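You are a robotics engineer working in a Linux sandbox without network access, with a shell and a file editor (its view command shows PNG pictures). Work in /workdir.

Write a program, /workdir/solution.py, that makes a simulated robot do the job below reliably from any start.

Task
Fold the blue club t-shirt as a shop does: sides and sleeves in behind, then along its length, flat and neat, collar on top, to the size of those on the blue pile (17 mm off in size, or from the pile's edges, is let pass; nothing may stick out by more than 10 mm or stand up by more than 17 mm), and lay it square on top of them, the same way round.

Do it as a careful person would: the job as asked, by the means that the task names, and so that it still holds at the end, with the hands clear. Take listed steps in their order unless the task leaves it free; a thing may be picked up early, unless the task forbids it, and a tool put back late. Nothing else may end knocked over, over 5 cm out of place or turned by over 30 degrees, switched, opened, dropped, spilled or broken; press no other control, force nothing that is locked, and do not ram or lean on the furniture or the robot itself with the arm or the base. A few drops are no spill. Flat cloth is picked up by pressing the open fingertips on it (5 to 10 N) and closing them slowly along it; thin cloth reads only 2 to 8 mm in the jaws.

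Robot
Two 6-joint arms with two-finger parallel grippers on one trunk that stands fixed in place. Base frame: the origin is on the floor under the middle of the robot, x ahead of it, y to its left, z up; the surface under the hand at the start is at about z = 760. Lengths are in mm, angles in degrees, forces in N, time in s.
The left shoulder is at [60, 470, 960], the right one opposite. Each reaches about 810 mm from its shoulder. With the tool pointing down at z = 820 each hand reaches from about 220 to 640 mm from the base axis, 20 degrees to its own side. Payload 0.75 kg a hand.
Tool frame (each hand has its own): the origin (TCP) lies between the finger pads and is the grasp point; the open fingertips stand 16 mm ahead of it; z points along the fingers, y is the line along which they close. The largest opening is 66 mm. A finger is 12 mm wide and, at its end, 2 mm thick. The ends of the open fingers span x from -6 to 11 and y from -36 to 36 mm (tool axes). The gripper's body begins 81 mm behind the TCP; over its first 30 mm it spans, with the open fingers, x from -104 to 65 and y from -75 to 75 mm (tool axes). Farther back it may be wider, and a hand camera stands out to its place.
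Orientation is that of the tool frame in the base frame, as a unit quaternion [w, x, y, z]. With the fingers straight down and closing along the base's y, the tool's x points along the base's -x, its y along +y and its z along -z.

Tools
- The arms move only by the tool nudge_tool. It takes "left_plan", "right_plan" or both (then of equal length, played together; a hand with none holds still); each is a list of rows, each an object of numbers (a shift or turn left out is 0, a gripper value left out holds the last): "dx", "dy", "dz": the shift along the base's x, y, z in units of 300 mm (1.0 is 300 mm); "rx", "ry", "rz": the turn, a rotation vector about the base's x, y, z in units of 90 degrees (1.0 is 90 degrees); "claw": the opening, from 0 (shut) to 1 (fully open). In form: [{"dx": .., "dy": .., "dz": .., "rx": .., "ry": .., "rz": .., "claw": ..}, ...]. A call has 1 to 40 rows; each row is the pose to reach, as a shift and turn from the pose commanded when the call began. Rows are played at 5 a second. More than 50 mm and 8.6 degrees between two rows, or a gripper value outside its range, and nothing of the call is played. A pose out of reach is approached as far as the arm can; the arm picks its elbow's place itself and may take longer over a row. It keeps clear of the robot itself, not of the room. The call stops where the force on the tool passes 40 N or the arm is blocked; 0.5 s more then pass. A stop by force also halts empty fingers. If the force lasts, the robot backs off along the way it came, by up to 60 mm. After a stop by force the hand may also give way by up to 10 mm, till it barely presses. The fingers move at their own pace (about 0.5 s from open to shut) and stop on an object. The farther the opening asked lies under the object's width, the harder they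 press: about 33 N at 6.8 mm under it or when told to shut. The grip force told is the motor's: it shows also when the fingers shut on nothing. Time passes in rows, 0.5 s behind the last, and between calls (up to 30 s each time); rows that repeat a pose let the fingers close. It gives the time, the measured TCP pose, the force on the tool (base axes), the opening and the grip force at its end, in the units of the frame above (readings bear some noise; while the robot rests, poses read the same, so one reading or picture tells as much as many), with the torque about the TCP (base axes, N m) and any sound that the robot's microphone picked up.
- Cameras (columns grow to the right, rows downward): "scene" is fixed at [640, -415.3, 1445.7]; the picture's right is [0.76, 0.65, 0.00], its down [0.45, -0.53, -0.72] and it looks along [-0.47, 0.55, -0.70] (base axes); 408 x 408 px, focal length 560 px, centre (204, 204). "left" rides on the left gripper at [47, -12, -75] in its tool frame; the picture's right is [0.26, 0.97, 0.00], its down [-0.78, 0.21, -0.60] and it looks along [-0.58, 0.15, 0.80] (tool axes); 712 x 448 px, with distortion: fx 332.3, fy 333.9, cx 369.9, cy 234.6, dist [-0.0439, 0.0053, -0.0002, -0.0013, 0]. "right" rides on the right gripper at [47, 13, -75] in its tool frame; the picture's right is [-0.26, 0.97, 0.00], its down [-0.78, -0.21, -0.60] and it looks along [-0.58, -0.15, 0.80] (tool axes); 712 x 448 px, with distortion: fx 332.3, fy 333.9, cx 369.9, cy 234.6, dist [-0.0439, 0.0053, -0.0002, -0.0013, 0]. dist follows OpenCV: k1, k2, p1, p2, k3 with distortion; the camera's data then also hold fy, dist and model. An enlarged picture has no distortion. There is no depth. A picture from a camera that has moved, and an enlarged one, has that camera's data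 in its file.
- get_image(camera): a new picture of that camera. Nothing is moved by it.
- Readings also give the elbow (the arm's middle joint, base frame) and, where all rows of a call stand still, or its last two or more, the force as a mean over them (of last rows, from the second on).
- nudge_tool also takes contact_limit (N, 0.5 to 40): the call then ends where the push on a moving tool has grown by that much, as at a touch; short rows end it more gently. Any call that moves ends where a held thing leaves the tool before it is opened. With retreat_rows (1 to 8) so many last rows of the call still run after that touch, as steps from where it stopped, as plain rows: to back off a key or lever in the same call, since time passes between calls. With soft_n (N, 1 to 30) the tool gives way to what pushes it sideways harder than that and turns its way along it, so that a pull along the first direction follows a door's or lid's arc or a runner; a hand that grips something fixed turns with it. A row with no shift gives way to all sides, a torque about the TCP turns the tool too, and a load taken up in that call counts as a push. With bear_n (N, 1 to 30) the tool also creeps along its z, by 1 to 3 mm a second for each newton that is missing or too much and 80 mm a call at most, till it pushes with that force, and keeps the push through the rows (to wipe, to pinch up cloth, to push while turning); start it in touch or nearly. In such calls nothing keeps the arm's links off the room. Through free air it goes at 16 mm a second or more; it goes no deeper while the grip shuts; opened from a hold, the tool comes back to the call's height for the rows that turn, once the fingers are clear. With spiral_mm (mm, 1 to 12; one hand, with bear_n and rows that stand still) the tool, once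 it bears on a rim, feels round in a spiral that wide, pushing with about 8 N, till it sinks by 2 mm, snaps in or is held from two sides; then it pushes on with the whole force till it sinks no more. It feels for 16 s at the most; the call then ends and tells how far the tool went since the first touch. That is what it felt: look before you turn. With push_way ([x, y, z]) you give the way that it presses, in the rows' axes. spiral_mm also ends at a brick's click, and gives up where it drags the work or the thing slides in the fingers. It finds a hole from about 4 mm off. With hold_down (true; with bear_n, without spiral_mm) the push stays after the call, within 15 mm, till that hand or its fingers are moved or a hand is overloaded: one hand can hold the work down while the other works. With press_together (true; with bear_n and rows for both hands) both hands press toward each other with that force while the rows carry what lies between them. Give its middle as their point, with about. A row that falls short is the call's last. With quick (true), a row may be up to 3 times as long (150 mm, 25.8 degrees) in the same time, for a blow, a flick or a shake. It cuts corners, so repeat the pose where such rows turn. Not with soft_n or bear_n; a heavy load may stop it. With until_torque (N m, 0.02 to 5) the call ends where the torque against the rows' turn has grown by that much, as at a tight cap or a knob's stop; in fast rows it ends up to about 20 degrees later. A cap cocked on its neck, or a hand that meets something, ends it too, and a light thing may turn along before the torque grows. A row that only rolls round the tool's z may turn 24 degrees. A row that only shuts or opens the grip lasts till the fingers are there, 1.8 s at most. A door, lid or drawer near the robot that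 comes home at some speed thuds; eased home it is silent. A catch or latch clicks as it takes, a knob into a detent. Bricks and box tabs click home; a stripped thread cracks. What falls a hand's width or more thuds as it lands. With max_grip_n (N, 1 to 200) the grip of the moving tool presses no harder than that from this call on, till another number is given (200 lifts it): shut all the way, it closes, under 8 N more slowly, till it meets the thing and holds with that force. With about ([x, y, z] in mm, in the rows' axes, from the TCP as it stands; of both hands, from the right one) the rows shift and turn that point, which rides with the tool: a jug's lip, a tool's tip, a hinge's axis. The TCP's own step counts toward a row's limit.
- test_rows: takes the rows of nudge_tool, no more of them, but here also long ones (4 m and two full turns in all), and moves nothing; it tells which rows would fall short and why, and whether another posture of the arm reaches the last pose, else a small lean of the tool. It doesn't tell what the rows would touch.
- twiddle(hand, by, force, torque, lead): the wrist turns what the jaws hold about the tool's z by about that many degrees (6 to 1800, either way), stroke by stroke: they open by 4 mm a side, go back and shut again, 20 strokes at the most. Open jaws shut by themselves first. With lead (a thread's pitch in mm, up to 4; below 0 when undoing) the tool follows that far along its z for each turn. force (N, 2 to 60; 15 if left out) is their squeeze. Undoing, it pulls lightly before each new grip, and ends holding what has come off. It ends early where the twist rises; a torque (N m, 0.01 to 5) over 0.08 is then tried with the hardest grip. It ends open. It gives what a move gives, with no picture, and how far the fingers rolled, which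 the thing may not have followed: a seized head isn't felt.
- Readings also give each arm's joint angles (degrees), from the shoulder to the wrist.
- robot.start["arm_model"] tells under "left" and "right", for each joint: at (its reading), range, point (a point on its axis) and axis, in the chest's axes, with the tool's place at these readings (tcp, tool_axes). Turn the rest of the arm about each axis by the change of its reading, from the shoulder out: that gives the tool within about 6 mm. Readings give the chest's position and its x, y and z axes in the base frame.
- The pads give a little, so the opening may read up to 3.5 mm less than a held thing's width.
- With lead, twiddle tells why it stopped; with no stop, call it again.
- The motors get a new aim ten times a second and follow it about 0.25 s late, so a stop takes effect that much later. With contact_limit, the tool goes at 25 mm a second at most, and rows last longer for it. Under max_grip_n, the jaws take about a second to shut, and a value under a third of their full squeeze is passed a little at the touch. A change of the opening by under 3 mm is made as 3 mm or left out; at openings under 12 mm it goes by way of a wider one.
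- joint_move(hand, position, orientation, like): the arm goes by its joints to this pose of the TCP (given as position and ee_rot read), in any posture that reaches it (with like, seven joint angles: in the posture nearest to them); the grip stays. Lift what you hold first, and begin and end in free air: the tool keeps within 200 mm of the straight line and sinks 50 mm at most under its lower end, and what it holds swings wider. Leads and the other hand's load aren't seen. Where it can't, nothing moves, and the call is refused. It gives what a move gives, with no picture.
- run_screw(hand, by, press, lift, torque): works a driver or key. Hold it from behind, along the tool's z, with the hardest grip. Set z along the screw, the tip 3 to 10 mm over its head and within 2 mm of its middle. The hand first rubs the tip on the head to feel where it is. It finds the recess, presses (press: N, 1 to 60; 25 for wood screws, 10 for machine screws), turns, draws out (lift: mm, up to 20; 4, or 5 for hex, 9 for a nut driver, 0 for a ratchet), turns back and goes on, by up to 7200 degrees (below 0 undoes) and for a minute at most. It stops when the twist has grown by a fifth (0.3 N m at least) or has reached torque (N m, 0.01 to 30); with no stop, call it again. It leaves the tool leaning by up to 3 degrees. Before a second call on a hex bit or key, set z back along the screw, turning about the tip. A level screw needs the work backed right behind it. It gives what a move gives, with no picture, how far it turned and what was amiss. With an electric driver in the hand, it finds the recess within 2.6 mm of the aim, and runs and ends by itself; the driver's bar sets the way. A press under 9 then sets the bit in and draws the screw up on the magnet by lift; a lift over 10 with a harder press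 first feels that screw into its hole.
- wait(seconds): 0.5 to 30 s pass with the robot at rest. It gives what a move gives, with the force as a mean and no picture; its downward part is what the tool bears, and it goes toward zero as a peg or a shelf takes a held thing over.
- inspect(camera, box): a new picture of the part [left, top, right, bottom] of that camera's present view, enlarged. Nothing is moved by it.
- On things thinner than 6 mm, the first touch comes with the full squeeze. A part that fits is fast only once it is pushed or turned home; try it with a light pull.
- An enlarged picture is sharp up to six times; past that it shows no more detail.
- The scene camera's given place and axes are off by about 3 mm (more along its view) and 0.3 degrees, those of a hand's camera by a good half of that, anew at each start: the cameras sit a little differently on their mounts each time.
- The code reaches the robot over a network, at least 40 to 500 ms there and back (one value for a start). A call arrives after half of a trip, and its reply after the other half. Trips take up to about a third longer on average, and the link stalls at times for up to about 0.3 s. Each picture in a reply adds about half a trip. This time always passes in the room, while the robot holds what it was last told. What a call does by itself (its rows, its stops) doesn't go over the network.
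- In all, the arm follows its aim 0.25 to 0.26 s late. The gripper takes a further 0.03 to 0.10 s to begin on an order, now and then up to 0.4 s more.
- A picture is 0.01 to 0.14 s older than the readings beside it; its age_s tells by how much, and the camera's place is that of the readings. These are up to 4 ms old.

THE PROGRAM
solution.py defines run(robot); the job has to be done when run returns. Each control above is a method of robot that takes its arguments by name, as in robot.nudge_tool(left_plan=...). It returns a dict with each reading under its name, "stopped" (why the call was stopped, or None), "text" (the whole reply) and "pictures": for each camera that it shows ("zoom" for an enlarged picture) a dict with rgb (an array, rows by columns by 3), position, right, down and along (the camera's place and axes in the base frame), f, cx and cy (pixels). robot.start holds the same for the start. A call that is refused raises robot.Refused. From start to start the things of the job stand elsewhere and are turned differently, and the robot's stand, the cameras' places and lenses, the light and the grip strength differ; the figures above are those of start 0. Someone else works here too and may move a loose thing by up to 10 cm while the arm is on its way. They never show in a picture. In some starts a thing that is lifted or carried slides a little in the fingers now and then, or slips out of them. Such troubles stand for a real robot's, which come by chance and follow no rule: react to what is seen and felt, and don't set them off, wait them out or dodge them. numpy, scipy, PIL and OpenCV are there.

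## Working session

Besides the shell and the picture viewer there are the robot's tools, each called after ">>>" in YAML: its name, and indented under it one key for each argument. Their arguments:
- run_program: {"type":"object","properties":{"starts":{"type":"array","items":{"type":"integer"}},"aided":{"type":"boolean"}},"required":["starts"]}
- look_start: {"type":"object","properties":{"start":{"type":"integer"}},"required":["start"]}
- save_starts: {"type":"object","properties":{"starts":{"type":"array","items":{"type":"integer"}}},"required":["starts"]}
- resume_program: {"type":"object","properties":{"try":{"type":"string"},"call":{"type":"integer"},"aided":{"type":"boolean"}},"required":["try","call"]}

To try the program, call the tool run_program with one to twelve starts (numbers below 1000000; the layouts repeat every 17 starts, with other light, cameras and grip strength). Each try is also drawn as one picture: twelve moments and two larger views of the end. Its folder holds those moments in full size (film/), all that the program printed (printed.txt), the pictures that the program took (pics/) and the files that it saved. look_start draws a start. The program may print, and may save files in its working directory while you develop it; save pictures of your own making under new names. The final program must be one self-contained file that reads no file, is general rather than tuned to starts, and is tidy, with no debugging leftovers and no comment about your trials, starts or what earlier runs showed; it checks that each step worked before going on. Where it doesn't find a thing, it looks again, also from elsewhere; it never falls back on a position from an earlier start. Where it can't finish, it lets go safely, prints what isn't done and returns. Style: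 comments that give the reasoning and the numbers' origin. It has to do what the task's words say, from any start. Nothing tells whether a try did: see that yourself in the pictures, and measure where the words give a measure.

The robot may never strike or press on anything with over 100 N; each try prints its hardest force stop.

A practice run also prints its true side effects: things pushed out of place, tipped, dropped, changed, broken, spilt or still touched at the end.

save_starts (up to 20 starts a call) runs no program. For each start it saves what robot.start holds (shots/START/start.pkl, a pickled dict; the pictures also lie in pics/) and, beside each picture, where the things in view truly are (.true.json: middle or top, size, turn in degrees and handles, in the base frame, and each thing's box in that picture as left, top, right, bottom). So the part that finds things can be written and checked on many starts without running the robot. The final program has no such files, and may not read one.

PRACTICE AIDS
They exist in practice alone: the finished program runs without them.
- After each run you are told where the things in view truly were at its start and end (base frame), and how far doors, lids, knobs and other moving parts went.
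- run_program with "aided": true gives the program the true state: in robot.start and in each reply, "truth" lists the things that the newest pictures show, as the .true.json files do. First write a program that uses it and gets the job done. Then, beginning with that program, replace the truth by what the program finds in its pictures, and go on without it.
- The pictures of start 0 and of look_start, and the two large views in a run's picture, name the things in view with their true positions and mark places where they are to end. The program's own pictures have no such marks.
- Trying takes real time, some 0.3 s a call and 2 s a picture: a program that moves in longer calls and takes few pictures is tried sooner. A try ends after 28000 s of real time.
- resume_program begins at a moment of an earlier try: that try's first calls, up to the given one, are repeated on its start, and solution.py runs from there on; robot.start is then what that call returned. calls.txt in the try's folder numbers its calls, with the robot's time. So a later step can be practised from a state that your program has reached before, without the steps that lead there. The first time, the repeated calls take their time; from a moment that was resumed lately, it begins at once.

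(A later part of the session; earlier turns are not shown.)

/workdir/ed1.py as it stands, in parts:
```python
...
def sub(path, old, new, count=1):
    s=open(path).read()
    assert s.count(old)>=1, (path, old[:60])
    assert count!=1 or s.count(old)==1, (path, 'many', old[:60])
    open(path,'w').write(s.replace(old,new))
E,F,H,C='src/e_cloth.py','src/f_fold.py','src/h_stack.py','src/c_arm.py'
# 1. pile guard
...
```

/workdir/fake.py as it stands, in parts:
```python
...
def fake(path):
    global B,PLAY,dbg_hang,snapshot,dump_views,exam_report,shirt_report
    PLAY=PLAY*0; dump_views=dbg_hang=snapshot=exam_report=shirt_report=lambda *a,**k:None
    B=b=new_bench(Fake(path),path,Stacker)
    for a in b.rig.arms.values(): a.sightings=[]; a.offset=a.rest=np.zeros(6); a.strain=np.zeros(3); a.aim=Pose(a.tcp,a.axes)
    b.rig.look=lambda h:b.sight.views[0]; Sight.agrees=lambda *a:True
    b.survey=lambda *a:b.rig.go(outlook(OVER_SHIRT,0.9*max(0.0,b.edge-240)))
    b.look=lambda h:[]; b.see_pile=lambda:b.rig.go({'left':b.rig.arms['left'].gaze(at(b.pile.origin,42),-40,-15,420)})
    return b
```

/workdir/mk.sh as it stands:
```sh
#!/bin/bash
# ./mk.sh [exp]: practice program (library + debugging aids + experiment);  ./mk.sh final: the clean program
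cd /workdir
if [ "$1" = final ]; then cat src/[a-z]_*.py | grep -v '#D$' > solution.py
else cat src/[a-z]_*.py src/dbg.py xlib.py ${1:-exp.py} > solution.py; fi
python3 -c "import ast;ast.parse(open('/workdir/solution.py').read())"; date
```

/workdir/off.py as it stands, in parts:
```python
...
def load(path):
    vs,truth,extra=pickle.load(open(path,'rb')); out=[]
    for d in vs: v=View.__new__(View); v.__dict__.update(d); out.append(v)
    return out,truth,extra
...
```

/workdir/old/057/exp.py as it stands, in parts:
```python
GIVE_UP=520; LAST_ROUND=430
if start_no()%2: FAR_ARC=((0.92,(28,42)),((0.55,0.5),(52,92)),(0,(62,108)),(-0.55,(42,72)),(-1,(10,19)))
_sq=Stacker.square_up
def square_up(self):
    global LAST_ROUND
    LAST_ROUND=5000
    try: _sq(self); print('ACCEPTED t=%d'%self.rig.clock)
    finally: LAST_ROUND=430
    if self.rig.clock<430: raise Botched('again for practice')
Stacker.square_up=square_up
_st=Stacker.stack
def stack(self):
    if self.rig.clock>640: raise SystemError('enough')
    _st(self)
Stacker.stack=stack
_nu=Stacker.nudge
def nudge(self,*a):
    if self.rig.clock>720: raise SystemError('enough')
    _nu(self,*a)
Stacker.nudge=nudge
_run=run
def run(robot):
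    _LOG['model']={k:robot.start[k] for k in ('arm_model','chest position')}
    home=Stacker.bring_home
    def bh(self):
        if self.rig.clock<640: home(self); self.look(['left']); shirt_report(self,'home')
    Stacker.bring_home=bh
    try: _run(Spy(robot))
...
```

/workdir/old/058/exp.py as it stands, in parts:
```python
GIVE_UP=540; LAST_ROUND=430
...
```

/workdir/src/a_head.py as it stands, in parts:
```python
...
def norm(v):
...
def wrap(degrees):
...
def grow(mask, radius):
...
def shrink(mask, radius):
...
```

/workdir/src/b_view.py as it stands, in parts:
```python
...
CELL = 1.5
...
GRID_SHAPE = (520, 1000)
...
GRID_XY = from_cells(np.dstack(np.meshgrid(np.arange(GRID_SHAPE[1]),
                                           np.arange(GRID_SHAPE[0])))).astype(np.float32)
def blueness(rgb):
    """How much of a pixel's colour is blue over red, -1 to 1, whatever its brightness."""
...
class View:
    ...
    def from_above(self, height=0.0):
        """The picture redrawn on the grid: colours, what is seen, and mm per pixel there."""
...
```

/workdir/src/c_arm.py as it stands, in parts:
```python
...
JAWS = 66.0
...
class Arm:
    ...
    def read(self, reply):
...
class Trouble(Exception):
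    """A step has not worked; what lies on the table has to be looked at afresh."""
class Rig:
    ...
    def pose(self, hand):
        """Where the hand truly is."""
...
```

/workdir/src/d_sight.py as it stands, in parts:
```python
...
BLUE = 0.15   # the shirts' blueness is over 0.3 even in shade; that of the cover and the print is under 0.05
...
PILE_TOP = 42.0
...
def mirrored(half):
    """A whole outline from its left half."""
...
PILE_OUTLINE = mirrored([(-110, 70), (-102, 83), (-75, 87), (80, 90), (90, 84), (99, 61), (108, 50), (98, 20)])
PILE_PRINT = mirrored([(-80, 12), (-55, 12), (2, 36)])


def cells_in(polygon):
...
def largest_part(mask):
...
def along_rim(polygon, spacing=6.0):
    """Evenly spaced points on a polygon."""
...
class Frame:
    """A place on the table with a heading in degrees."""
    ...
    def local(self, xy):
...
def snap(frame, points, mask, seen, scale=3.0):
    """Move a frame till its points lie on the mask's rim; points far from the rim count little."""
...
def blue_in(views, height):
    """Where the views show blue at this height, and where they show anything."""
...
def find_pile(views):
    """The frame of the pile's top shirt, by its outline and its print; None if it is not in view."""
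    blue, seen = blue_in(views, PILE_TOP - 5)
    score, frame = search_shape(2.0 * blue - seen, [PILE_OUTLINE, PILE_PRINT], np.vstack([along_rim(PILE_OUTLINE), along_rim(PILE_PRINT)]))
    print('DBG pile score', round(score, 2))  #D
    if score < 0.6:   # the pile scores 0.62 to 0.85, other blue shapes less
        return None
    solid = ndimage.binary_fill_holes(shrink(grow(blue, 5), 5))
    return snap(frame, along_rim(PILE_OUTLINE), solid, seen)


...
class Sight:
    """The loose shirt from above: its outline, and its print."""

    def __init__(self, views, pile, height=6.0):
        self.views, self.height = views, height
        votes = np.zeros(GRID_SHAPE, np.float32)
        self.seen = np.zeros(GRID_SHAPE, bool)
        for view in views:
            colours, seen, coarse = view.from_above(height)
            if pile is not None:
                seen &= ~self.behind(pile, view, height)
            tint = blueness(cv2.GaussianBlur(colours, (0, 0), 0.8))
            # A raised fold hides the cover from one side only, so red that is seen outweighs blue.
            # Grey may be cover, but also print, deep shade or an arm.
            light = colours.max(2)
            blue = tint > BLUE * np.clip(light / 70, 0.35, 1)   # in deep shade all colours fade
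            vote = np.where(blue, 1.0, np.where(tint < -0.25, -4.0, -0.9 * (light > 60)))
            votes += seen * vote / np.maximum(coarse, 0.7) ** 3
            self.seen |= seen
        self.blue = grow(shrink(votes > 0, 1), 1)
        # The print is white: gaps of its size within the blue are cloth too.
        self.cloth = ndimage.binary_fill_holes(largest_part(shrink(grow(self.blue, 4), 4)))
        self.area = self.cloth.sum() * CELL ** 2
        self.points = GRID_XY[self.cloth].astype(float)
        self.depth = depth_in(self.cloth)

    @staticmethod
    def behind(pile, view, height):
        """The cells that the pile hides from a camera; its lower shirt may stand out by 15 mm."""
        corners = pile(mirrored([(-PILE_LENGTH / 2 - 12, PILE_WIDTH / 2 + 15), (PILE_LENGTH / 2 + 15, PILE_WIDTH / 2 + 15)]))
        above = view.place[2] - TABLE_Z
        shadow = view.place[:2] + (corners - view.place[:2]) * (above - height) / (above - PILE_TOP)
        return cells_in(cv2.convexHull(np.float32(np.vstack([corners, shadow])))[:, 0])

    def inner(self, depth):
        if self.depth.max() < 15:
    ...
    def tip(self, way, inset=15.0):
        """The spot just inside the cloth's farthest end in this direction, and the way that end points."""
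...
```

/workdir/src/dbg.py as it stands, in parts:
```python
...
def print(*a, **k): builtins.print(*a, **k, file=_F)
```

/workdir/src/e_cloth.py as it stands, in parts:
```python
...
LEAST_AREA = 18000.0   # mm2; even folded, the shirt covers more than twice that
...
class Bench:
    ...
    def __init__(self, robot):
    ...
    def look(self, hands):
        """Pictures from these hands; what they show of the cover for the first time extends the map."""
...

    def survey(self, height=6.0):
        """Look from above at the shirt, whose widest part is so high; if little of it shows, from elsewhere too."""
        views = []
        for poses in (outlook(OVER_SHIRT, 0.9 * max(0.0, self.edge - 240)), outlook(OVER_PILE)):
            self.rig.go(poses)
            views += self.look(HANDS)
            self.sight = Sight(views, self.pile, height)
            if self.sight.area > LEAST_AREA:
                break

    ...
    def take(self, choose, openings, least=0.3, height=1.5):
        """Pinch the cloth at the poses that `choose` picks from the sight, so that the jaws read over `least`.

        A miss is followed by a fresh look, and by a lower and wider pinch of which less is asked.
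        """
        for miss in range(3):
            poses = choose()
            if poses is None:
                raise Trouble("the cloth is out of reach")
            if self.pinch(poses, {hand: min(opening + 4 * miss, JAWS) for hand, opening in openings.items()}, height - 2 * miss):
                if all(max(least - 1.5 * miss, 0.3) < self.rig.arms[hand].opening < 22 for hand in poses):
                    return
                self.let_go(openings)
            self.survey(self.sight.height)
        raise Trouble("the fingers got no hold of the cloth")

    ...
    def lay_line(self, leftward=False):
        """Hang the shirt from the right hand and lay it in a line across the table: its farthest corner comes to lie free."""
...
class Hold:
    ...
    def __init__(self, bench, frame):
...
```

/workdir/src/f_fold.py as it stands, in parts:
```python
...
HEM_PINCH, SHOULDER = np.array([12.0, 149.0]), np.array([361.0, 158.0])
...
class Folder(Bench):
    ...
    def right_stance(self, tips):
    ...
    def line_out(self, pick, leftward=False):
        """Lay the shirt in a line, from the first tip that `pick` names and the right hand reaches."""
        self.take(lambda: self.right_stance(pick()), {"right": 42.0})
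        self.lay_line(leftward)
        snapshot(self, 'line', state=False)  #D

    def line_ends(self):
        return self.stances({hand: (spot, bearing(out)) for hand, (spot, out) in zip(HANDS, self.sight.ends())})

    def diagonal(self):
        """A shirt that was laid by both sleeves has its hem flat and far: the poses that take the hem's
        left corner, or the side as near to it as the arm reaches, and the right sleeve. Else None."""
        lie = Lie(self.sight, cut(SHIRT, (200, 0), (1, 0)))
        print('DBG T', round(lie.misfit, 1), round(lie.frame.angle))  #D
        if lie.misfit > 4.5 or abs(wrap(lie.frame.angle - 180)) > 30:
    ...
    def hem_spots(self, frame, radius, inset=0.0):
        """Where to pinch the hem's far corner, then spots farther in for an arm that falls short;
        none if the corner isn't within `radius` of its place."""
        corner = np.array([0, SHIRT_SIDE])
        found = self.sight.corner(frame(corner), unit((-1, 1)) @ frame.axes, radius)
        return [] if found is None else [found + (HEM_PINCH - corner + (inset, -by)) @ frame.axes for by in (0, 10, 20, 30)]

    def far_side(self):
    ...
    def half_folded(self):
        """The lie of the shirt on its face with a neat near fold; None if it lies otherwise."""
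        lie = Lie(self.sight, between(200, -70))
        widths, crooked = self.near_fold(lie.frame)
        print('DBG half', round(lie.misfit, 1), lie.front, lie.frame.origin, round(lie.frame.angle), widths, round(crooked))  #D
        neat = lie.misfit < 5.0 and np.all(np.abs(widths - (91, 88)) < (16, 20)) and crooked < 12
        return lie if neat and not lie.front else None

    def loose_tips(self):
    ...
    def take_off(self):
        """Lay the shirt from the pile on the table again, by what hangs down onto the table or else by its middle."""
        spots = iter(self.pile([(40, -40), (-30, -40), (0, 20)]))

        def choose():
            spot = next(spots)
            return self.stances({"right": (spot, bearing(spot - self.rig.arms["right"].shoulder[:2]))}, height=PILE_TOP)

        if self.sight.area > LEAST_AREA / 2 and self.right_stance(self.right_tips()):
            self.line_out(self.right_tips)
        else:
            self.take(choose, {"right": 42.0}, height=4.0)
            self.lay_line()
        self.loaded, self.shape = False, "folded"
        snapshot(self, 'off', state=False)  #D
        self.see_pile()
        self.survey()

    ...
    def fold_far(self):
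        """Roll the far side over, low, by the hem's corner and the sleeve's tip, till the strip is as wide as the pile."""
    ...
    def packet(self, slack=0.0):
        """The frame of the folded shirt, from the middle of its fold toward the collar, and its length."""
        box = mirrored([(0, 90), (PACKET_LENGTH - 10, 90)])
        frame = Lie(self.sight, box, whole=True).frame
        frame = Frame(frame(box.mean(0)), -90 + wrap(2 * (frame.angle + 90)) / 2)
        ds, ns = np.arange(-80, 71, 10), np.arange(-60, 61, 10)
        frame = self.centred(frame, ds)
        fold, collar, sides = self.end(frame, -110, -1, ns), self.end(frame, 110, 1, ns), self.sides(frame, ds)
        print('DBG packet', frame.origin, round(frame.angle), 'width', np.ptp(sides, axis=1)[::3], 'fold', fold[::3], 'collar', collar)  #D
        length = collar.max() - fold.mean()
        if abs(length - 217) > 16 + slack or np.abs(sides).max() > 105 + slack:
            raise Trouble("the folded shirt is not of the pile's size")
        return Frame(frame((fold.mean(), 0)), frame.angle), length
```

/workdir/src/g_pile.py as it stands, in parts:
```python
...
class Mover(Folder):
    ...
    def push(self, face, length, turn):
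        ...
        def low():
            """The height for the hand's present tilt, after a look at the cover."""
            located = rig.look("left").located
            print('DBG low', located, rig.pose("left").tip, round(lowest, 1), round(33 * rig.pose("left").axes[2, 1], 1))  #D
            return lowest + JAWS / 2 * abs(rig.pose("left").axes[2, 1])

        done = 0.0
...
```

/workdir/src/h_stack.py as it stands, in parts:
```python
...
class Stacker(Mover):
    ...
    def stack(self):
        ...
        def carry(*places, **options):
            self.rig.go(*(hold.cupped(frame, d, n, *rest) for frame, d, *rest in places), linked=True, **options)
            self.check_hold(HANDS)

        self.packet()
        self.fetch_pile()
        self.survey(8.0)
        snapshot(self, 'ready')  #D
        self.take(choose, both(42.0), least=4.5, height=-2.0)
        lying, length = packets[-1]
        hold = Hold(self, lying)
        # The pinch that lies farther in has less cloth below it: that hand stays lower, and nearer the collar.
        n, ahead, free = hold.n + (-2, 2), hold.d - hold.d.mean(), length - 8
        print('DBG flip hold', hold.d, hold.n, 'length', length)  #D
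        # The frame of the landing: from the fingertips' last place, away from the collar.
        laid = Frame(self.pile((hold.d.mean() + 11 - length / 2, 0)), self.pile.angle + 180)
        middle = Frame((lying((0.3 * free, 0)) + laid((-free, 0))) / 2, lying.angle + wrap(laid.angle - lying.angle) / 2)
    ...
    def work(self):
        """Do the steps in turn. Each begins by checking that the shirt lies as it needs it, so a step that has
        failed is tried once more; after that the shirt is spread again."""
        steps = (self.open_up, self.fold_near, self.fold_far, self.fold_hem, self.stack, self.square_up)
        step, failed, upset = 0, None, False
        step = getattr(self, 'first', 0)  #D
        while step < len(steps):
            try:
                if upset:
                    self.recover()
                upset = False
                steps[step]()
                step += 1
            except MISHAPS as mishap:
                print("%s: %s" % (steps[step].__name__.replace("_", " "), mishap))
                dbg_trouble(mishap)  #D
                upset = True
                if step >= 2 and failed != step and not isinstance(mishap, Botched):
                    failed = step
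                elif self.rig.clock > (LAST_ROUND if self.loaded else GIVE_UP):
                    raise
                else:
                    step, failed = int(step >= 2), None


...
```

```bash
cd /workdir; cat > ed2.py <<'E'
exec(''.join(open('ed1.py').readlines()[:6]))
D,E,F,G,H='src/d_sight.py','src/e_cloth.py','src/f_fold.py','src/g_pile.py','src/h_stack.py'
# 1
sub(H,'''                if step >= 2 and failed != step and not isinstance(mishap, Botched):
''','''                if steps[step] == self.stack and self.loaded:
                    step += 1
                elif step >= 2 and failed != step and not isinstance(mishap, Botched):
''')
sub(H,"step, failed = int(step >= 2), None","step, failed = int(step >= 2 and not self.loaded), None")
# 2
sub(F,"[(40, -40), (-30, -40), (0, 20)]","[(-10, -40), (-40, -40), (0, 20)]")
sub(F,'''            self.take(choose, {"right": 42.0}, height=4.0)
            self.lay_line()
''','''            self.take(choose, {"right": 42.0}, least=1.5, height=2.0)
            self.lay_line()
        if self.sight.area < LEAST_AREA:
            raise Trouble("the shirt has not come off the pile")
''')
# 3
sub(D,'''    def __init__(self, views, pile, height=6.0):
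        self.views, self.height = views, height
        votes = np.zeros(GRID_SHAPE, np.float32)
        self.seen = np.zeros(GRID_SHAPE, bool)
        for view in views:
            colours, seen, coarse = view.from_above(height)
            if pile is not None:
                seen &= ~self.behind(pile, view, height)
            tint = blueness(cv2.GaussianBlur(colours, (0, 0), 0.8))
            # A raised fold hides the cover from one side only, so red that is seen outweighs blue.
            # Grey may be cover, but also print, deep shade or an arm.
            light = colours.max(2)
            blue = tint > BLUE * np.clip(light / 70, 0.35, 1)   # in deep shade all colours fade
            vote = np.where(blue, 1.0, np.where(tint < -0.25, -4.0, -0.9 * (light > 60)))
            votes += seen * vote / np.maximum(coarse, 0.7) ** 3
            self.seen |= seen
''','''    def __init__(self, views, pile, height=6.0, close=()):
        self.views, self.height = views, height
        votes = np.zeros(GRID_SHAPE, np.float32)
        self.seen = np.zeros(GRID_SHAPE, bool)
        for view in views:
            vote, seen, coarse = self.vote(view, pile, height)
            votes += vote / np.maximum(coarse, 0.7) ** 3
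            self.seen |= seen
        # A raised tip that one camera alone sees is drawn beyond its place; a close view cuts that away.
        for view in close:
            vote, _, coarse = self.vote(view, pile, height)
            votes[shrink((vote < 0) & (coarse < 1.5), 3)] = 0
''')
sub(D,'''    @staticmethod
    def behind(pile, view, height):''','''    def vote(self, view, pile, height):
        """One view's word on each cell (over 0 for cloth), the cells that it sees, and its mm per pixel there."""
        colours, seen, coarse = view.from_above(height)
        if pile is not None:
            seen &= ~self.behind(pile, view, height)
        tint, light = blueness(cv2.GaussianBlur(colours, (0, 0), 0.8)), colours.max(2)
        blue = tint > BLUE * np.clip(light / 70, 0.35, 1)   # in deep shade all colours fade
        # A raised fold hides the cover from one side only, so red that is seen outweighs blue.
        # Grey may be cover, but also print, deep shade or an arm.
        return seen * np.where(blue, 1.0, np.where(tint < -0.25, -4.0, -0.9 * (light > 60))), seen, coarse

    @staticmethod
    def behind(pile, view, height):''')
sub(E,"def survey(self, height=6.0):","def survey(self, height=6.0, close=()):")
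sub(E,"Sight(views, self.pile, height)","Sight(views, self.pile, height, close)")
sub(E,"            self.survey(self.sight.height)\n","            self.survey(self.sight.height, self.look(poses))\n")
sub(F,'''        """Lay the shirt in a line, from the first tip that `pick` names and the right hand reaches."""
        self.take(lambda: self.right_stance(pick()), {"right": 42.0})
''','''        """Lay the shirt in a line, from the first tip that `pick` names and the right hand reaches.

        If there is none, or after two misses, a spot well inside the cloth is taken.
        """
        picks = iter((pick, pick, list))

        def choose():
            inner = self.sight.inner(self.sight.depth.max() / 2)
            spot = inner[np.argmin(np.linalg.norm(inner - (self.edge + 150, -200), axis=1))]
            return self.right_stance([*next(picks)(), (spot, spot - self.rig.arms["right"].shoulder[:2])])

        self.take(choose, {"right": 42.0})
''')
# 4
sub(G,'''            return lowest + JAWS / 2 * abs(rig.pose("left").axes[2, 1])
''','''            pose = rig.pose("left")
            # Fingers that come from beyond the table must not catch on its edge.
            return lowest + JAWS / 2 * abs(pose.axes[2, 1]) + 4 * (pose.tip[0] < self.edge + 10)
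''')
# 5
sub(F,'''        return [] if found is None else [found + (HEM_PINCH - corner + (inset, -by)) @ frame.axes for by in (0, 10, 20, 30)]
''','''        if found is None:
            return []
        found, inner = frame.local(found), frame.local(self.sight.inner(3))
        spot = found + HEM_PINCH - corner
        if found[0] > 75:   # the true corner is rolled under; the roll's other end, on the hem, is nearer to it
            end = inner[np.argmax(np.where(inner[:, 1] > 0, inner @ (-1, 0.3), -np.inf))]
            print('DBG rolled', found, end)  #D
            if end[1] > 30 and end[0] < found[0] - 15:
                spot = end + (7, 0)
        return [frame(spot + (inset, -by)) for by in (0, 10, 20, 30)]
''')
# 6
sub(H,"least=4.5, height=-2.0","least=4.5, height=-1.0")
# 7
sub(F,'''        return lie if neat and not lie.front else None
''','''        print('DBG corner', [lie.frame.local(s) - HEM_PINCH for s in self.hem_spots(lie.frame, 40)[:1]])  #D
        return lie if neat and not lie.front and self.hem_spots(lie.frame, 19) else None
''')
# 8
sub(F,"-90 + wrap(2 * (frame.angle + 90)) / 2)\n        ds, ns = np.arange(-80","-90 + wrap(4 * (frame.angle + 90)) / 4)   # it is nearly a square\n        ds, ns = np.arange(-80")
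# 9
sub(D,'''    return snap(frame, along_rim(PILE_OUTLINE), solid, seen)
''','''    frame = snap(frame, along_rim(PILE_OUTLINE), solid, seen)
    # The lower shirt may stand out and draw the outline its way; the printed shuttlecock is on the top one alone.
    blue, seen = blue_in(views, PILE_TOP)
    gap = seen & ~blue & cells_in(frame(mirrored([(-100, 60), (40, 60)])))
    shuttlecock = GRID_XY[largest_part(grow(shrink(grow(gap, 1), 4), 3))]   # without the thin letters
    if abs(len(shuttlecock) * CELL ** 2 / SHUTTLECOCK_AREA - 1) > 0.25:
        return frame
    return Frame(frame(frame.local(shuttlecock).mean(0) - SHUTTLECOCK_MIDDLE), frame.angle)
''')
sub(D,"PILE_PRINT = mirrored([(-80, 12), (-55, 12), (2, 36)])\n","PILE_PRINT = mirrored([(-80, 12), (-55, 12), (2, 36)])\nSHUTTLECOCK_MIDDLE, SHUTTLECOCK_AREA = np.array([-31.0, 0.5]), 3150.0\n")
E
python3 ed2.py && cat exp.py xlib.py; cat st.sh res.sh
```

```text
GIVE_UP=790; LAST_ROUND=660
_sq=Stacker.square_up
def square_up(self):
    global LAST_ROUND
    LAST_ROUND=5000
    try: _sq(self); print('ACCEPTED t=%d'%self.rig.clock)
    finally: LAST_ROUND=660
    if self.rig.clock<560: raise Botched('again for practice')
Stacker.square_up=square_up
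_st=Stacker.stack
def stack(self):
    if self.rig.clock>(880 if self.home is not None else 800): raise SystemError('enough')
    _st(self)
Stacker.stack=stack
_nu=Stacker.nudge
def nudge(self,*a):
    if self.rig.clock>900: raise SystemError('enough')
    _nu(self,*a)
Stacker.nudge=nudge
_run=run
def run(robot):
    _LOG['model']={k:robot.start[k] for k in ('arm_model','chest position')}
    home=Stacker.bring_home
    def bh(self):
        if self.rig.clock<860: home(self); self.look(['left']); shirt_report(self,'home')
    Stacker.bring_home=bh
    try: _run(Spy(robot))
    except SystemError: print('enough')
def pile_truth():
    T=sorted([t for t in _LOG['truth'] or [] if t['name'].startswith('folded')],key=lambda t:-t['centre'][2])
    return [(np.array(t['centre'][:2]),t['yaw']+90,t['tilt'],t['centre'][2]) for t in T]
def snapshot(b,name,marks=(),lines=(),state=True):
    """top picture + views + resumable state"""
    s=b.sight; t=shirt_truth(); name='%04d_%s'%(_LOG['clock'],name)
    tm=(t['own_corners']+[t['neck']]) if t else []
    if t: print(name,'truth',np.array(tm).tolist(),'top',t['top_z'],'open',t['lies_open'])
    im,_=top_view(s.views,6); im=np.ascontiguousarray(im[...,::-1])
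    for c in cv2.findContours(s.cloth.astype(np.uint8),cv2.RETR_EXTERNAL,cv2.CHAIN_APPROX_SIMPLE)[0]: cv2.polylines(im,[c],True,(0,255,255),1)
    for l in lines: cv2.polylines(im,[np.int32(np.round(to_cells(np.array(l))))],True,(255,0,255),1)
    for k,p in enumerate(tm): cv2.circle(im,tuple(np.int32(np.round(to_cells(np.array(p))))),3,[(0,255,0),(0,255,255),(255,0,255),(255,255,0),(255,255,255)][k%5],-1)
    for p in marks: cv2.drawMarker(im,tuple(np.int32(np.round(to_cells(np.array(p))))),(0,0,255),cv2.MARKER_CROSS,9,2)
    r0=int((b.edge-70-150)/CELL); im=np.ascontiguousarray(im[r0:r0+400,110:760][::-1,::-1])
    cv2.putText(im,f"{start_no()} {name} e={b.edge:.0f} t={_LOG['clock']:.0f}",(4,392),0,0.6,(0,255,255),1)
    cv2.imwrite(name+'.png',im)
    dump_views(name,s.views,edge=b.edge,pile=(b.pile.origin,b.pile.angle))
    if state:
        rig=b.rig
        d=dict(sum=rig.map.sum,weight=rig.map.weight,model=_LOG['model'],calls=_LOG.get('calls',0),edge=b.edge,more=dict(loaded=b.loaded,home=b.home,shape=b.shape),pile=(b.pile.origin,b.pile.angle),views=[v.__dict__ for v in s.views],truth=_LOG['truth'],
               arms={h:dict(a.__dict__,aim=a.aim.__dict__,pile=None) for h,a in rig.arms.items()})
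        pickle.dump(d,open(name+'.pkl','wb')); print('state',name,'after call',d['calls'])
def new_bench(robot,path=None,cls=None):
    robot=Spy(robot); cls=cls or Bench
    if path is None:
        _LOG['model']={k:robot.start[k] for k in ('arm_model','chest position')}
        b=cls(robot); b.look_round(); return b
    d=pickle.load(open(path,'rb')); _LOG['model']=d['model']; _LOG['calls']=d['calls']; _LOG['truth']=d['truth']
    st=dict(robot.start)
    if 'left_position' not in st: st=dict(robot.wait(seconds=0.5))
    st.update(d['model']); robot.start=st
    b=cls.__new__(cls); b.rig=rig=Rig(robot); b.edge=d['edge']; b.loaded=False; b.__dict__.update(d.get('more',{})); _LOG['clock']=rig.clock=st['clock']
    rig.map=TableMap.__new__(TableMap); rig.map.sum,rig.map.weight=d['sum'],d['weight']
    for h,a in d['arms'].items(): rig.arms[h].__dict__.update(a); rig.arms[h].aim=Pose(**a['aim'])
    b.set_pile(Frame(*d['pile'])); V=[]
    for x in d['views']: v=View.__new__(View); v.__dict__.update(x); V.append(v)
    b.sight=Sight(V,b.pile)
    return b
def zoom(b,name,p,half=230):
    v=View(b.rig.robot.start['pictures']['scene'],'scene') if 'scene' in b.rig.robot.start.get('pictures',{}) else View(b.rig.robot.get_image(camera='scene')['pictures']['scene'],'scene')
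    c=v.project(np.array(p,float)); r=half*560/norm(np.array(p)-v.place)
    c=np.clip(c,r,408-r) if r<204 else np.array([204,204]); r=min(r,204)
    im=b.rig.robot.inspect(camera='scene',box=[int(c[0]-r),int(c[1]-r),int(c[0]+r),int(c[1]+r)])['pictures']['zoom']['rgb']
    im=np.ascontiguousarray(np.asarray(im)[...,::-1]); cv2.putText(im,f"{start_no()} {name}",(4,im.shape[0]-8),0,0.8,(0,255,255),2); cv2.imwrite('z_'+name+'.png',im)
def dbg_hang(b,name,p=None,half=170):
    if p is None: p=np.mean([b.rig.pose(h).tip for h in HANDS],0); p[2]=(p[2]+TABLE_Z+20)/2
    name='%04d_%s'%(_LOG['clock'],name); zoom(b,name,p,half)
    t=shirt_truth()
    if t: print(name,'own',np.array(t['own_corners']+[t['neck']]).astype(int).tolist(),'top',t['top_z'],'w',[b.rig.arms[h].opening for h in HANDS])
def dbg_trouble(e):
    print('TROUBLE t=%d'%_LOG['clock'],repr(e))
    if not isinstance(e,Trouble):
        import traceback; print(traceback.format_exc())
def shirt_report(b,name):
    t=shirt_truth()
    if not t: return
    F=Frame(*pile_truth()[0][:2])
    print(name,'pile',pile_truth(),'seen',pose_of(b.pile),'home',b.home); print(name,'corners',F.local(np.array(t['corners'])).round().tolist(),'own',F.local(np.array(t['own_corners'])).round().tolist(),'neck',F.local(np.array(t['neck'])),'top',t['top_z']-802)
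def exam_report(b,V):
    name='%04d_exam'%_LOG['clock']; dump_views(name,V,edge=b.edge,pile=(b.pile.origin,b.pile.angle)); F=b.pile; top=-1
    try:
        S=Stacked(V,F); top=S.height
        print('EXAM',name,'reach',S.reach,'tags',S.tags,'h',S.height,'cork',S.cork,'askew',S.askew and round(S.askew,1),'far',[round(S.farthest(w)) for w in SIDES],'located',[int(v.located) for v in V])
    except Trouble as e: print('EXAM',name,e)
    t=shirt_truth(); shirt_report(b,name)
    if t: F=Frame(*pile_truth()[0][:2]); top=t['top_z']-802
    im,_=top_view(V[:2],62); im=np.ascontiguousarray(im[...,::-1])
    M=np.float32([to_cells(F((150,150))),to_cells(F((150,-150))),to_cells(F((-150,150)))])
    im=cv2.warpAffine(im,cv2.getAffineTransform(M,np.float32([(0,0),(450,0),(0,450)])),(450,450),flags=cv2.INTER_CUBIC)
    cv2.rectangle(im,(int(1.5*(150-94.5)),int(1.5*(150-114.5))),(int(1.5*(150+94.5)),int(1.5*(150+114.5))),(0,255,255),1)
    cv2.putText(im,f"{start_no()} {name} top={top:.0f}",(4,442),0,0.6,(0,255,255),2)
    c=at(b.pile.origin,55); R=[]
    for v in (V[2],V[4]):
        a=unit(c-v.place); r=unit(np.cross(a,UP)); dn=np.cross(a,r); X,Y=np.meshgrid(np.linspace(-170,170,450),np.linspace(-85,85,225))
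        R.append(cv2.remap(v.rgb,np.float32(v.project(c+X[...,None]*r+Y[...,None]*dn)),None,cv2.INTER_CUBIC)[...,::-1])
    cv2.imwrite(name+'.png',np.hstack([im,np.vstack(R)]))
    if len(V)==5 and b.rig.map is not None: snapshot(b,'onpile')
#!/bin/bash
cd /workdir; date; for d in $(ls -d runs/$1_start* | sort -V); do echo "${d#runs/}: $(grep -h '^[a-z0-9_]* truth\|^TROUBLE\|^EXAM\|^Not done\|^home corners' $d/log.txt | grep -v onpile | sed 's/ truth.*//; s/ corners.*//; s/^EXAM //; s/ reach.*//; s/^TROUBLE t=[0-9]* Trouble//; s/^0*//' | cut -c1-90 | tr '\n' ' ')"; echo; done
#!/bin/bash
# ./res.sh RUN...: results of experiment runs
cd /workdir; F=""; for r in "$@"; do for d in runs/${r}_*; do echo "== $d"; grep -E "^EXAM|_exam corners|TROUBLE|DBG landed|DBG close" $d/log.txt | sed -E 's/np.float64\(([0-9]+)\.[0-9]+\)/\1/g; s/array//g; s/located.*//' | cut -c1-230; tail -n 3 $d/printed.txt; F="$F $(ls $d/*_exam.png | head -1)"; done; done; python3 mont.py 2 450 $F; date
```

```bash
cd /workdir; sed -i 's/GIVE_UP=790; LAST_ROUND=660/GIVE_UP=890; LAST_ROUND=780/; s/finally: LAST_ROUND=660/finally: LAST_ROUND=780/; s/clock<560/clock<600/; s/(880 if self.home is not None else 800)/(970 if self.home is not None else 890)/; s/clock>900: raise/clock>990: raise/; s/clock<860/clock<950/' exp.py
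sed -i 's/b.survey=lambda \*a:/b.survey=lambda *a,**k:/' fake.py
cat > t76.py <<'E'
exec(open('fake.py').read())
import builtins
def one(f,what):
    global print
    L=[]; print=lambda *a,**k:L.append(' '.join(map(str,a)))
    b=fake(f); b.shape=what[1]
    try: getattr(b,what[0])(); r='ok'
    except Trouble as e: r=str(e)
    builtins.print(f[5:],what,r,[l[:60] for l in L if l.startswith(('DBG corner','DBG rolled'))][:2],round(b.rig.clock))
    return b
from multiprocessing import Pool
J=[(f,('fold_far','spread')) for f in sorted(glob.glob('runs/059_*/*_turn.pkl'))[1:14:3]]+[(f,('open_up','spread')) for f in sorted(glob.glob('runs/059_*/*_open.pkl'))[:9:4]]+[(f,('open_up','folded')) for f in sorted(glob.glob('runs/059_*/*_onpile.pkl'))[:1]]+[(f,('packet','folded')) for f in sorted(glob.glob('runs/059_*/*_packet.pkl'))[:2]]
def go(j): one(*j)
Pool(2).map(go,J)
print=lambda *a,**k:None
V,T,e=load('runs/059_start116/pile237.views'); P=sorted([t for t in T if t['name'].startswith('folded')],key=lambda t:-t['centre'][2]); builtins.print(Frame(P[0]['centre'][:2],P[0]['yaw']+90).local(find_pile(V).origin))
V,T,e=load(sorted(glob.glob('runs/059_*/*_open.views'))[0]); F=Frame(*e['pile']); builtins.print(Sight(V,F).area,Sight(V,F,6,V).area)
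E
time python3 t76.py; ./mk.sh; rm -rf old/060; cp -r src old/060
```

```text
059_start102/0726_turn.pkl ('fold_far', 'spread') the near fold has come undone ['DBG corner []'] 0
059_start103/0203_turn.pkl ('fold_far', 'spread') the near fold has come undone ['DBG corner []'] 0
059_start107/0333_turn.pkl ('fold_far', 'spread') the near fold has come undone ['DBG corner []'] 0
059_start102/0148_open.pkl ('open_up', 'spread') ok [] 42
059_start102/0409_onpile.pkl ('open_up', 'folded') ok [] 97
059_start102/0301_packet.pkl ('packet', 'folded') ok [] 0
[-1.4  0.3]
85479.75 85479.75
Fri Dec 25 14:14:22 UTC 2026
real	0m26.858s
user	0m42.960s
sys	0m5.430s
```

```bash
cd /workdir; cat > t77.py <<'E'
exec(open('fake.py').read())
import builtins
from multiprocessing import Pool
def go(f):
    global print
    L=[]; print=lambda *a,**k:L.append(' '.join(map(str,a)))
    b=fake(f); r=b.half_folded()
    return f[5:],bool(r),[l[:80] for l in L if l.startswith(('DBG corner','DBG half'))][:2]
J=[]
for d in sorted(glob.glob('runs/059_start*')):
    F=sorted(glob.glob(d+'/0*.pkl')); J+=[a for a,b in zip(F,F[1:]) if 'turn' in a and 'strip' in b]
for r in Pool(2).map(go,J): builtins.print(*r)
print=lambda *a,**k:None
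b=fake(J[0]); b.fold_far(); builtins.print('ok',b.rig.clock)
E
time python3 t77.py
```

```text
059_start102/0202_turn.pkl True ['DBG half 2.7 False [381.5  -6.3] 273 [82.2 88.1] 5', 'DBG corner [array([ 4.1, -6.3])]']
059_start103/0298_turn.pkl True ['DBG half 3.3 False [390.4  -6.6] 273 [80.7 91.1] 4', 'DBG corner [array([8.4, 5.6])]']
059_start105/0261_turn.pkl True ['DBG half 3.9 False [381.   -7.4] 273 [80.2 92.1] 11', 'DBG corner [array([ 0.2, -5.7])]']
059_start105/0697_turn.pkl True ['DBG half 3.0 False [410.2 -16.6] 269 [97.5 93.5] 4', 'DBG corner [array([ 2.8, -3.2])]']
059_start106/0309_turn.pkl True ['DBG half 3.1 False [416.9  -8.6] 268 [103.3  94.4] 7', 'DBG corner [array([ 0.1, -0.9])]']
059_start109/0428_turn.pkl False ['DBG half 3.0 False [393.    8.5] 271 [87.1 92.2] 5', 'DBG corner [array([ 12.2, -19.4])]']
059_start110/0418_turn.pkl False ['DBG half 3.8 False [397.9 -11.5] 268 [91.2 77.5] 7', 'DBG corner [array([16.3, -9.8])]']
059_start110/0746_turn.pkl True ['DBG half 2.5 False [401.6  -9.3] 270 [92.4 94.8] 5', 'DBG corner [array([6.1, 0.8])]']
059_start111/0437_turn.pkl True ['DBG half 2.9 False [408.7  -2.7] 269 [94.9 91.9] 7', 'DBG corner [array([ 4. , -0.2])]']
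059_start114/0172_turn.pkl True ['DBG half 3.0 False [375.8 -15.9] 272 [78.6 76. ] 5', 'DBG corner [array([-1.7, -6.4])]']
059_start115/0179_turn.pkl True ['DBG half 3.2 False [448.6  -2.1] 270 [95.7 90.7] 9', 'DBG corner [array([-3.3, -5.7])]']
059_start116/0487_turn.pkl True ['DBG half 3.5 False [407.1 -15.5] 265 [89.9 74.5] 7', 'DBG corner [array([ 0.2, -8.6])]']
059_start117/0498_turn.pkl True ['DBG half 2.9 False [450.    6.9] 265 [96.  70.2] 6', 'DBG corner [array([ 6.2, -1.4])]']
ok 18.5
real	0m16.243s
user	0m26.122s
sys	0m1.932s
```

>>> run_program:
  starts: [119,120,121,123,125,126,129,130,132,133,134,135]
  aided: true

```text
start 119: the program ran to its end; ended at 911 s after 373 calls; force stops 0; side effects: none; picture: runs/060_start119/film.png
truly, at the start (base frame, mm): blue club t-shirt middle [469.0, 9.0, 782.0], its own corners (two of the hem, then the upper outer ends) [[516.0, 38.0, 763.0], [466.0, 3.0, 762.0], [429.0, 66.0, 761.0], [527.0, -99.0, 762.0]], the middle of its top edge [428.0, -32.0, 762.0], 22% lying open; folded club t-shirt middle [572.0, 216.0, 791.0], turned -89.0 degrees; folded club t-shirt middle [582.0, 219.0, 770.0], turned -92.0 degrees
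truly, at the end (base frame, mm): blue club t-shirt middle [561.0, 200.0, 815.0], its own corners (two of the hem, then the upper outer ends) [[675.0, 238.0, 810.0], [651.0, 107.0, 797.0], [587.0, 239.0, 814.0], [602.0, 177.0, 831.0]], the middle of its top edge [669.0, 218.0, 814.0], 28% lying open
truly, parts that move: clipper lever turns from 0 (shut) to 16 (open) degrees: -0 at the start, -0 to -0 on the way, -0 at the end

start 120: the program ran to its end; ended at 1017 s after 434 calls; force stops 0; side effects: club pile was pushed out of place; picture: runs/060_start120/film.png
truly, at the start (base frame, mm): blue club t-shirt middle [395.0, 77.0, 782.0], its own corners (two of the hem, then the upper outer ends) [[450.0, 80.0, 763.0], [389.0, 73.0, 762.0], [389.0, 147.0, 761.0], [392.0, -46.0, 761.0]], the middle of its top edge [340.0, 62.0, 762.0], 22% lying open; folded club t-shirt middle [445.0, 362.0, 791.0], turned -61.0 degrees; folded club t-shirt middle [451.0, 366.0, 770.0], turned -64.0 degrees
truly, at the end (base frame, mm): blue club t-shirt middle [375.0, -221.0, 767.0], its own corners (two of the hem, then the upper outer ends) [[478.0, -180.0, 780.0], [261.0, 17.0, 774.0], [575.0, -113.0, 771.0], [272.0, -469.0, 779.0]], the middle of its top edge [471.0, -351.0, 762.0], 63% lying open
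truly, parts that move: clipper lever turns from 0 (shut) to 16 (open) degrees: -0 at the start, -0 to -0 on the way, -0 at the end; pliers handle turns from 0 (shut) to 32 (open) degrees: -0 at the start, -0 to -0 on the way, -0 at the end

start 121: the program ran to its end; ended at 986 s after 414 calls; force stops 0; side effects: none; picture: runs/060_start121/film.png
truly, at the start (base frame, mm): blue club t-shirt middle [405.0, 153.0, 782.0], its own corners (two of the hem, then the upper outer ends) [[442.0, 194.0, 763.0], [404.0, 146.0, 762.0], [351.0, 196.0, 761.0], [492.0, 65.0, 762.0]], the middle of its top edge [377.0, 102.0, 762.0], 22% lying open; folded club t-shirt middle [506.0, 416.0, 791.0], turned -65.0 degrees; folded club t-shirt middle [513.0, 422.0, 770.0], turned -68.0 degrees
truly, at the end (base frame, mm): blue club t-shirt middle [396.0, -208.0, 764.0], its own corners (two of the hem, then the upper outer ends) [[547.0, 22.0, 768.0], [247.0, 15.0, 774.0], [280.0, -351.0, 775.0], [629.0, -302.0, 761.0]], the middle of its top edge [386.0, -399.0, 762.0], 92% lying open
truly, parts that move: clipper lever turns from 0 (shut) to 16 (open) degrees: -0 at the start, -0 to -0 on the way, -0 at the end; pliers handle turns from 0 (shut) to 32 (open) degrees: -0 at the start, -0 to -0 on the way, -0 at the end

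start 123: the program ran to its end; ended at 685 s after 261 calls; force stops 0; side effects: none; picture: runs/060_start123/film.png
truly, at the start (base frame, mm): blue club t-shirt middle [406.0, 44.0, 782.0], its own corners (two of the hem, then the upper outer ends) [[444.0, 84.0, 763.0], [404.0, 37.0, 762.0], [353.0, 90.0, 761.0], [488.0, -47.0, 762.0]], the middle of its top edge [376.0, -5.0, 762.0], 22% lying open; folded club t-shirt middle [464.0, 293.0, 791.0], turned -117.0 degrees; folded club t-shirt middle [472.0, 297.0, 770.0], turned -120.0 degrees
truly, at the end (base frame, mm): blue club t-shirt middle [449.0, 305.0, 816.0], its own corners (two of the hem, then the upper outer ends) [[549.0, 308.0, 805.0], [519.0, 227.0, 812.0], [503.0, 318.0, 811.0], [500.0, 277.0, 822.0]], the middle of its top edge [555.0, 260.0, 802.0], 27% lying open
truly, parts that move: pliers handle turns from 0 (shut) to 32 (open) degrees: -0 at the start, -0 to -0 on the way, -0 at the end; clipper lever turns from 0 (shut) to 16 (open) degrees: -0 at the start, -0 to -0 on the way, -0 at the end

start 125: the program ran to its end; ended at 966 s after 396 calls; force stops 0; side effects: none; picture: runs/060_start125/film.png
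truly, at the start (base frame, mm): blue club t-shirt middle [382.0, -31.0, 782.0], its own corners (two of the hem, then the upper outer ends) [[434.0, -14.0, 763.0], [377.0, -36.0, 762.0], [358.0, 35.0, 761.0], [410.0, -150.0, 762.0]], the middle of its top edge [332.0, -59.0, 762.0], 22% lying open; folded club t-shirt middle [427.0, 360.0, 791.0], turned -92.0 degrees; folded club t-shirt middle [437.0, 360.0, 770.0], turned -95.0 degrees
truly, at the end (base frame, mm): blue club t-shirt middle [408.0, 368.0, 818.0], its own corners (two of the hem, then the upper outer ends) [[498.0, 388.0, 807.0], [487.0, 329.0, 807.0], [424.0, 402.0, 818.0], [465.0, 361.0, 831.0]], the middle of its top edge [526.0, 369.0, 803.0], 27% lying open; folded club t-shirt middle [422.0, 362.0, 791.0], turned -89.0 degrees
truly, parts that move: pliers handle turns from 0 (shut) to 32 (open) degrees: -0 at the start, -0 to -0 on the way, -0 at the end

start 126: the program ran to its end; ended at 875 s after 327 calls; force stops 0; side effects: none; picture: runs/060_start126/film.png
truly, at the start (base frame, mm): blue club t-shirt middle [445.0, -115.0, 782.0], its own corners (two of the hem, then the upper outer ends) [[493.0, -87.0, 763.0], [442.0, -121.0, 762.0], [407.0, -57.0, 761.0], [501.0, -225.0, 762.0]], the middle of its top edge [403.0, -154.0, 762.0], 22% lying open; folded club t-shirt middle [476.0, 192.0, 791.0], turned -103.0 degrees; folded club t-shirt middle [485.0, 191.0, 770.0], turned -106.0 degrees
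truly, at the end (base frame, mm): blue club t-shirt middle [468.0, 194.0, 816.0], its own corners (two of the hem, then the upper outer ends) [[554.0, 222.0, 807.0], [528.0, 75.0, 801.0], [517.0, 209.0, 814.0], [541.0, 217.0, 821.0]], the middle of its top edge [585.0, 182.0, 802.0], 31% lying open

start 129: the program ran to its end; ended at 945 s after 394 calls; force stops 0; side effects: none; picture: runs/060_start129/film.png
truly, at the start (base frame, mm): blue club t-shirt middle [447.0, 16.0, 782.0], its own corners (two of the hem, then the upper outer ends) [[502.0, 19.0, 763.0], [441.0, 12.0, 762.0], [440.0, 86.0, 761.0], [446.0, -107.0, 761.0]], the middle of its top edge [392.0, 1.0, 762.0], 22% lying open; folded club t-shirt middle [503.0, 250.0, 791.0], turned -95.0 degrees; folded club t-shirt middle [513.0, 248.0, 770.0], turned -98.0 degrees
truly, at the end (base frame, mm): blue club t-shirt middle [494.0, 250.0, 818.0], its own corners (two of the hem, then the upper outer ends) [[586.0, 290.0, 813.0], [584.0, 172.0, 807.0], [549.0, 257.0, 814.0], [546.0, 241.0, 833.0]], the middle of its top edge [603.0, 268.0, 803.0], 26% lying open

start 130: the program ran to its end; ended at 984 s after 400 calls; force stops 0; side effects: none; picture: runs/060_start130/film.png
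truly, at the start (base frame, mm): blue club t-shirt middle [362.0, -17.0, 782.0], its own corners (two of the hem, then the upper outer ends) [[413.0, 4.0, 763.0], [357.0, -22.0, 762.0], [332.0, 47.0, 761.0], [400.0, -134.0, 762.0]], the middle of its top edge [314.0, -50.0, 762.0], 22% lying open; folded club t-shirt middle [484.0, 356.0, 791.0], turned -76.0 degrees; folded club t-shirt middle [494.0, 369.0, 770.0], turned -78.0 degrees
truly, at the end (base frame, mm): blue club t-shirt middle [400.0, -221.0, 770.0], its own corners (two of the hem, then the upper outer ends) [[369.0, 2.0, 770.0], [404.0, -13.0, 770.0], [366.0, -310.0, 799.0], [411.0, -362.0, 768.0]], the middle of its top edge [417.0, -413.0, 762.0], 44% lying open
truly, parts that move: clipper lever turns from 0 (shut) to 16 (open) degrees: -0 at the start, -0 to -0 on the way, -0 at the end; pliers handle turns from 0 (shut) to 32 (open) degrees: -0 at the start, -0 to -0 on the way, -0 at the end

start 132: the program ran to its end; ended at 957 s after 349 calls; force stops 0; side effects: club pile was pushed out of place; picture: runs/060_start132/film.png
truly, at the start (base frame, mm): blue club t-shirt middle [498.0, 87.0, 782.0], its own corners (two of the hem, then the upper outer ends) [[543.0, 119.0, 763.0], [495.0, 80.0, 762.0], [455.0, 141.0, 761.0], [563.0, -18.0, 762.0]], the middle of its top edge [460.0, 44.0, 762.0], 22% lying open; folded club t-shirt middle [594.0, 359.0, 791.0], turned -64.0 degrees; folded club t-shirt middle [601.0, 364.0, 770.0], turned -67.0 degrees
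truly, at the end (base frame, mm): blue club t-shirt middle [456.0, -208.0, 768.0], its own corners (two of the hem, then the upper outer ends) [[364.0, -471.0, 774.0], [440.0, -177.0, 790.0], [367.0, 44.0, 784.0], [654.0, -337.0, 764.0]], the middle of its top edge [572.0, -86.0, 762.0], 62% lying open
truly, parts that move: clipper lever turns from 0 (shut) to 16 (open) degrees: -0 at the start, -0 to -0 on the way, -0 at the end

start 133: the program ran to its end; ended at 999 s after 401 calls; force stops 0; side effects: none; picture: runs/060_start133/film.png
truly, at the start (base frame, mm): blue club t-shirt middle [490.0, -12.0, 782.0], its own corners (two of the hem, then the upper outer ends) [[539.0, 14.0, 763.0], [486.0, -18.0, 762.0], [454.0, 48.0, 761.0], [539.0, -125.0, 762.0]], the middle of its top edge [446.0, -49.0, 762.0], 22% lying open; folded club t-shirt middle [577.0, 222.0, 791.0], turned -107.0 degrees; folded club t-shirt middle [587.0, 223.0, 770.0], turned -109.0 degrees
truly, at the end (base frame, mm): blue club t-shirt middle [403.0, -210.0, 769.0], its own corners (two of the hem, then the upper outer ends) [[308.0, 41.0, 779.0], [456.0, -169.0, 772.0], [262.0, -429.0, 778.0], [613.0, -105.0, 767.0]], the middle of its top edge [495.0, -343.0, 762.0], 60% lying open
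truly, parts that move: clipper lever turns from 0 (shut) to 16 (open) degrees: -0 at the start, -0 to -0 on the way, -0 at the end; pliers handle turns from 0 (shut) to 32 (open) degrees: -0 at the start, -0 to -0 on the way, -0 at the end

start 134: the program ran to its end; ended at 964 s after 362 calls; force stops 6, the hardest at 46 N; side effects: none; picture: runs/060_start134/film.png
truly, at the start (base frame, mm): blue club t-shirt middle [538.0, -133.0, 782.0], its own corners (two of the hem, then the upper outer ends) [[593.0, -129.0, 763.0], [532.0, -137.0, 762.0], [529.0, -63.0, 761.0], [539.0, -256.0, 762.0]], the middle of its top edge [483.0, -150.0, 762.0], 22% lying open; folded club t-shirt middle [566.0, 252.0, 791.0], turned -95.0 degrees; folded club t-shirt middle [576.0, 250.0, 770.0], turned -98.0 degrees
truly, at the end (base frame, mm): blue club t-shirt middle [546.0, 249.0, 819.0], its own corners (two of the hem, then the upper outer ends) [[635.0, 309.0, 803.0], [592.0, 181.0, 811.0], [569.0, 277.0, 808.0], [635.0, 243.0, 816.0]], the middle of its top edge [675.0, 225.0, 801.0], 28% lying open
truly, parts that move: pliers handle turns from 0 (shut) to 32 (open) degrees: -0 at the start, -0 to -0 on the way, -0 at the end; clipper lever turns from 0 (shut) to 16 (open) degrees: -0 at the start, -0 to -0 on the way, -0 at the end

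start 135: the program ran to its end; ended at 969 s after 339 calls; force stops 0; side effects: none; picture: runs/060_start135/film.png
truly, at the start (base frame, mm): blue club t-shirt middle [414.0, 24.0, 782.0], its own corners (two of the hem, then the upper outer ends) [[463.0, 50.0, 763.0], [410.0, 18.0, 762.0], [378.0, 84.0, 761.0], [464.0, -88.0, 762.0]], the middle of its top edge [370.0, -13.0, 762.0], 22% lying open; folded club t-shirt middle [532.0, 238.0, 791.0], turned -116.0 degrees; folded club t-shirt middle [541.0, 242.0, 770.0], turned -119.0 degrees
truly, at the end (base frame, mm): blue club t-shirt middle [377.0, -170.0, 774.0], its own corners (two of the hem, then the upper outer ends) [[326.0, 18.0, 781.0], [467.0, -181.0, 774.0], [324.0, -434.0, 773.0], [317.0, -1.0, 777.0]], the middle of its top edge [412.0, -218.0, 803.0], 33% lying open
truly, parts that move: clipper lever turns from 0 (shut) to 16 (open) degrees: -0 at the start, -0 to -0 on the way, -0 at the end; pliers handle turns from 0 (shut) to 32 (open) degrees: -0 at the start, -0 to -0 on the way, -0 at the end
```

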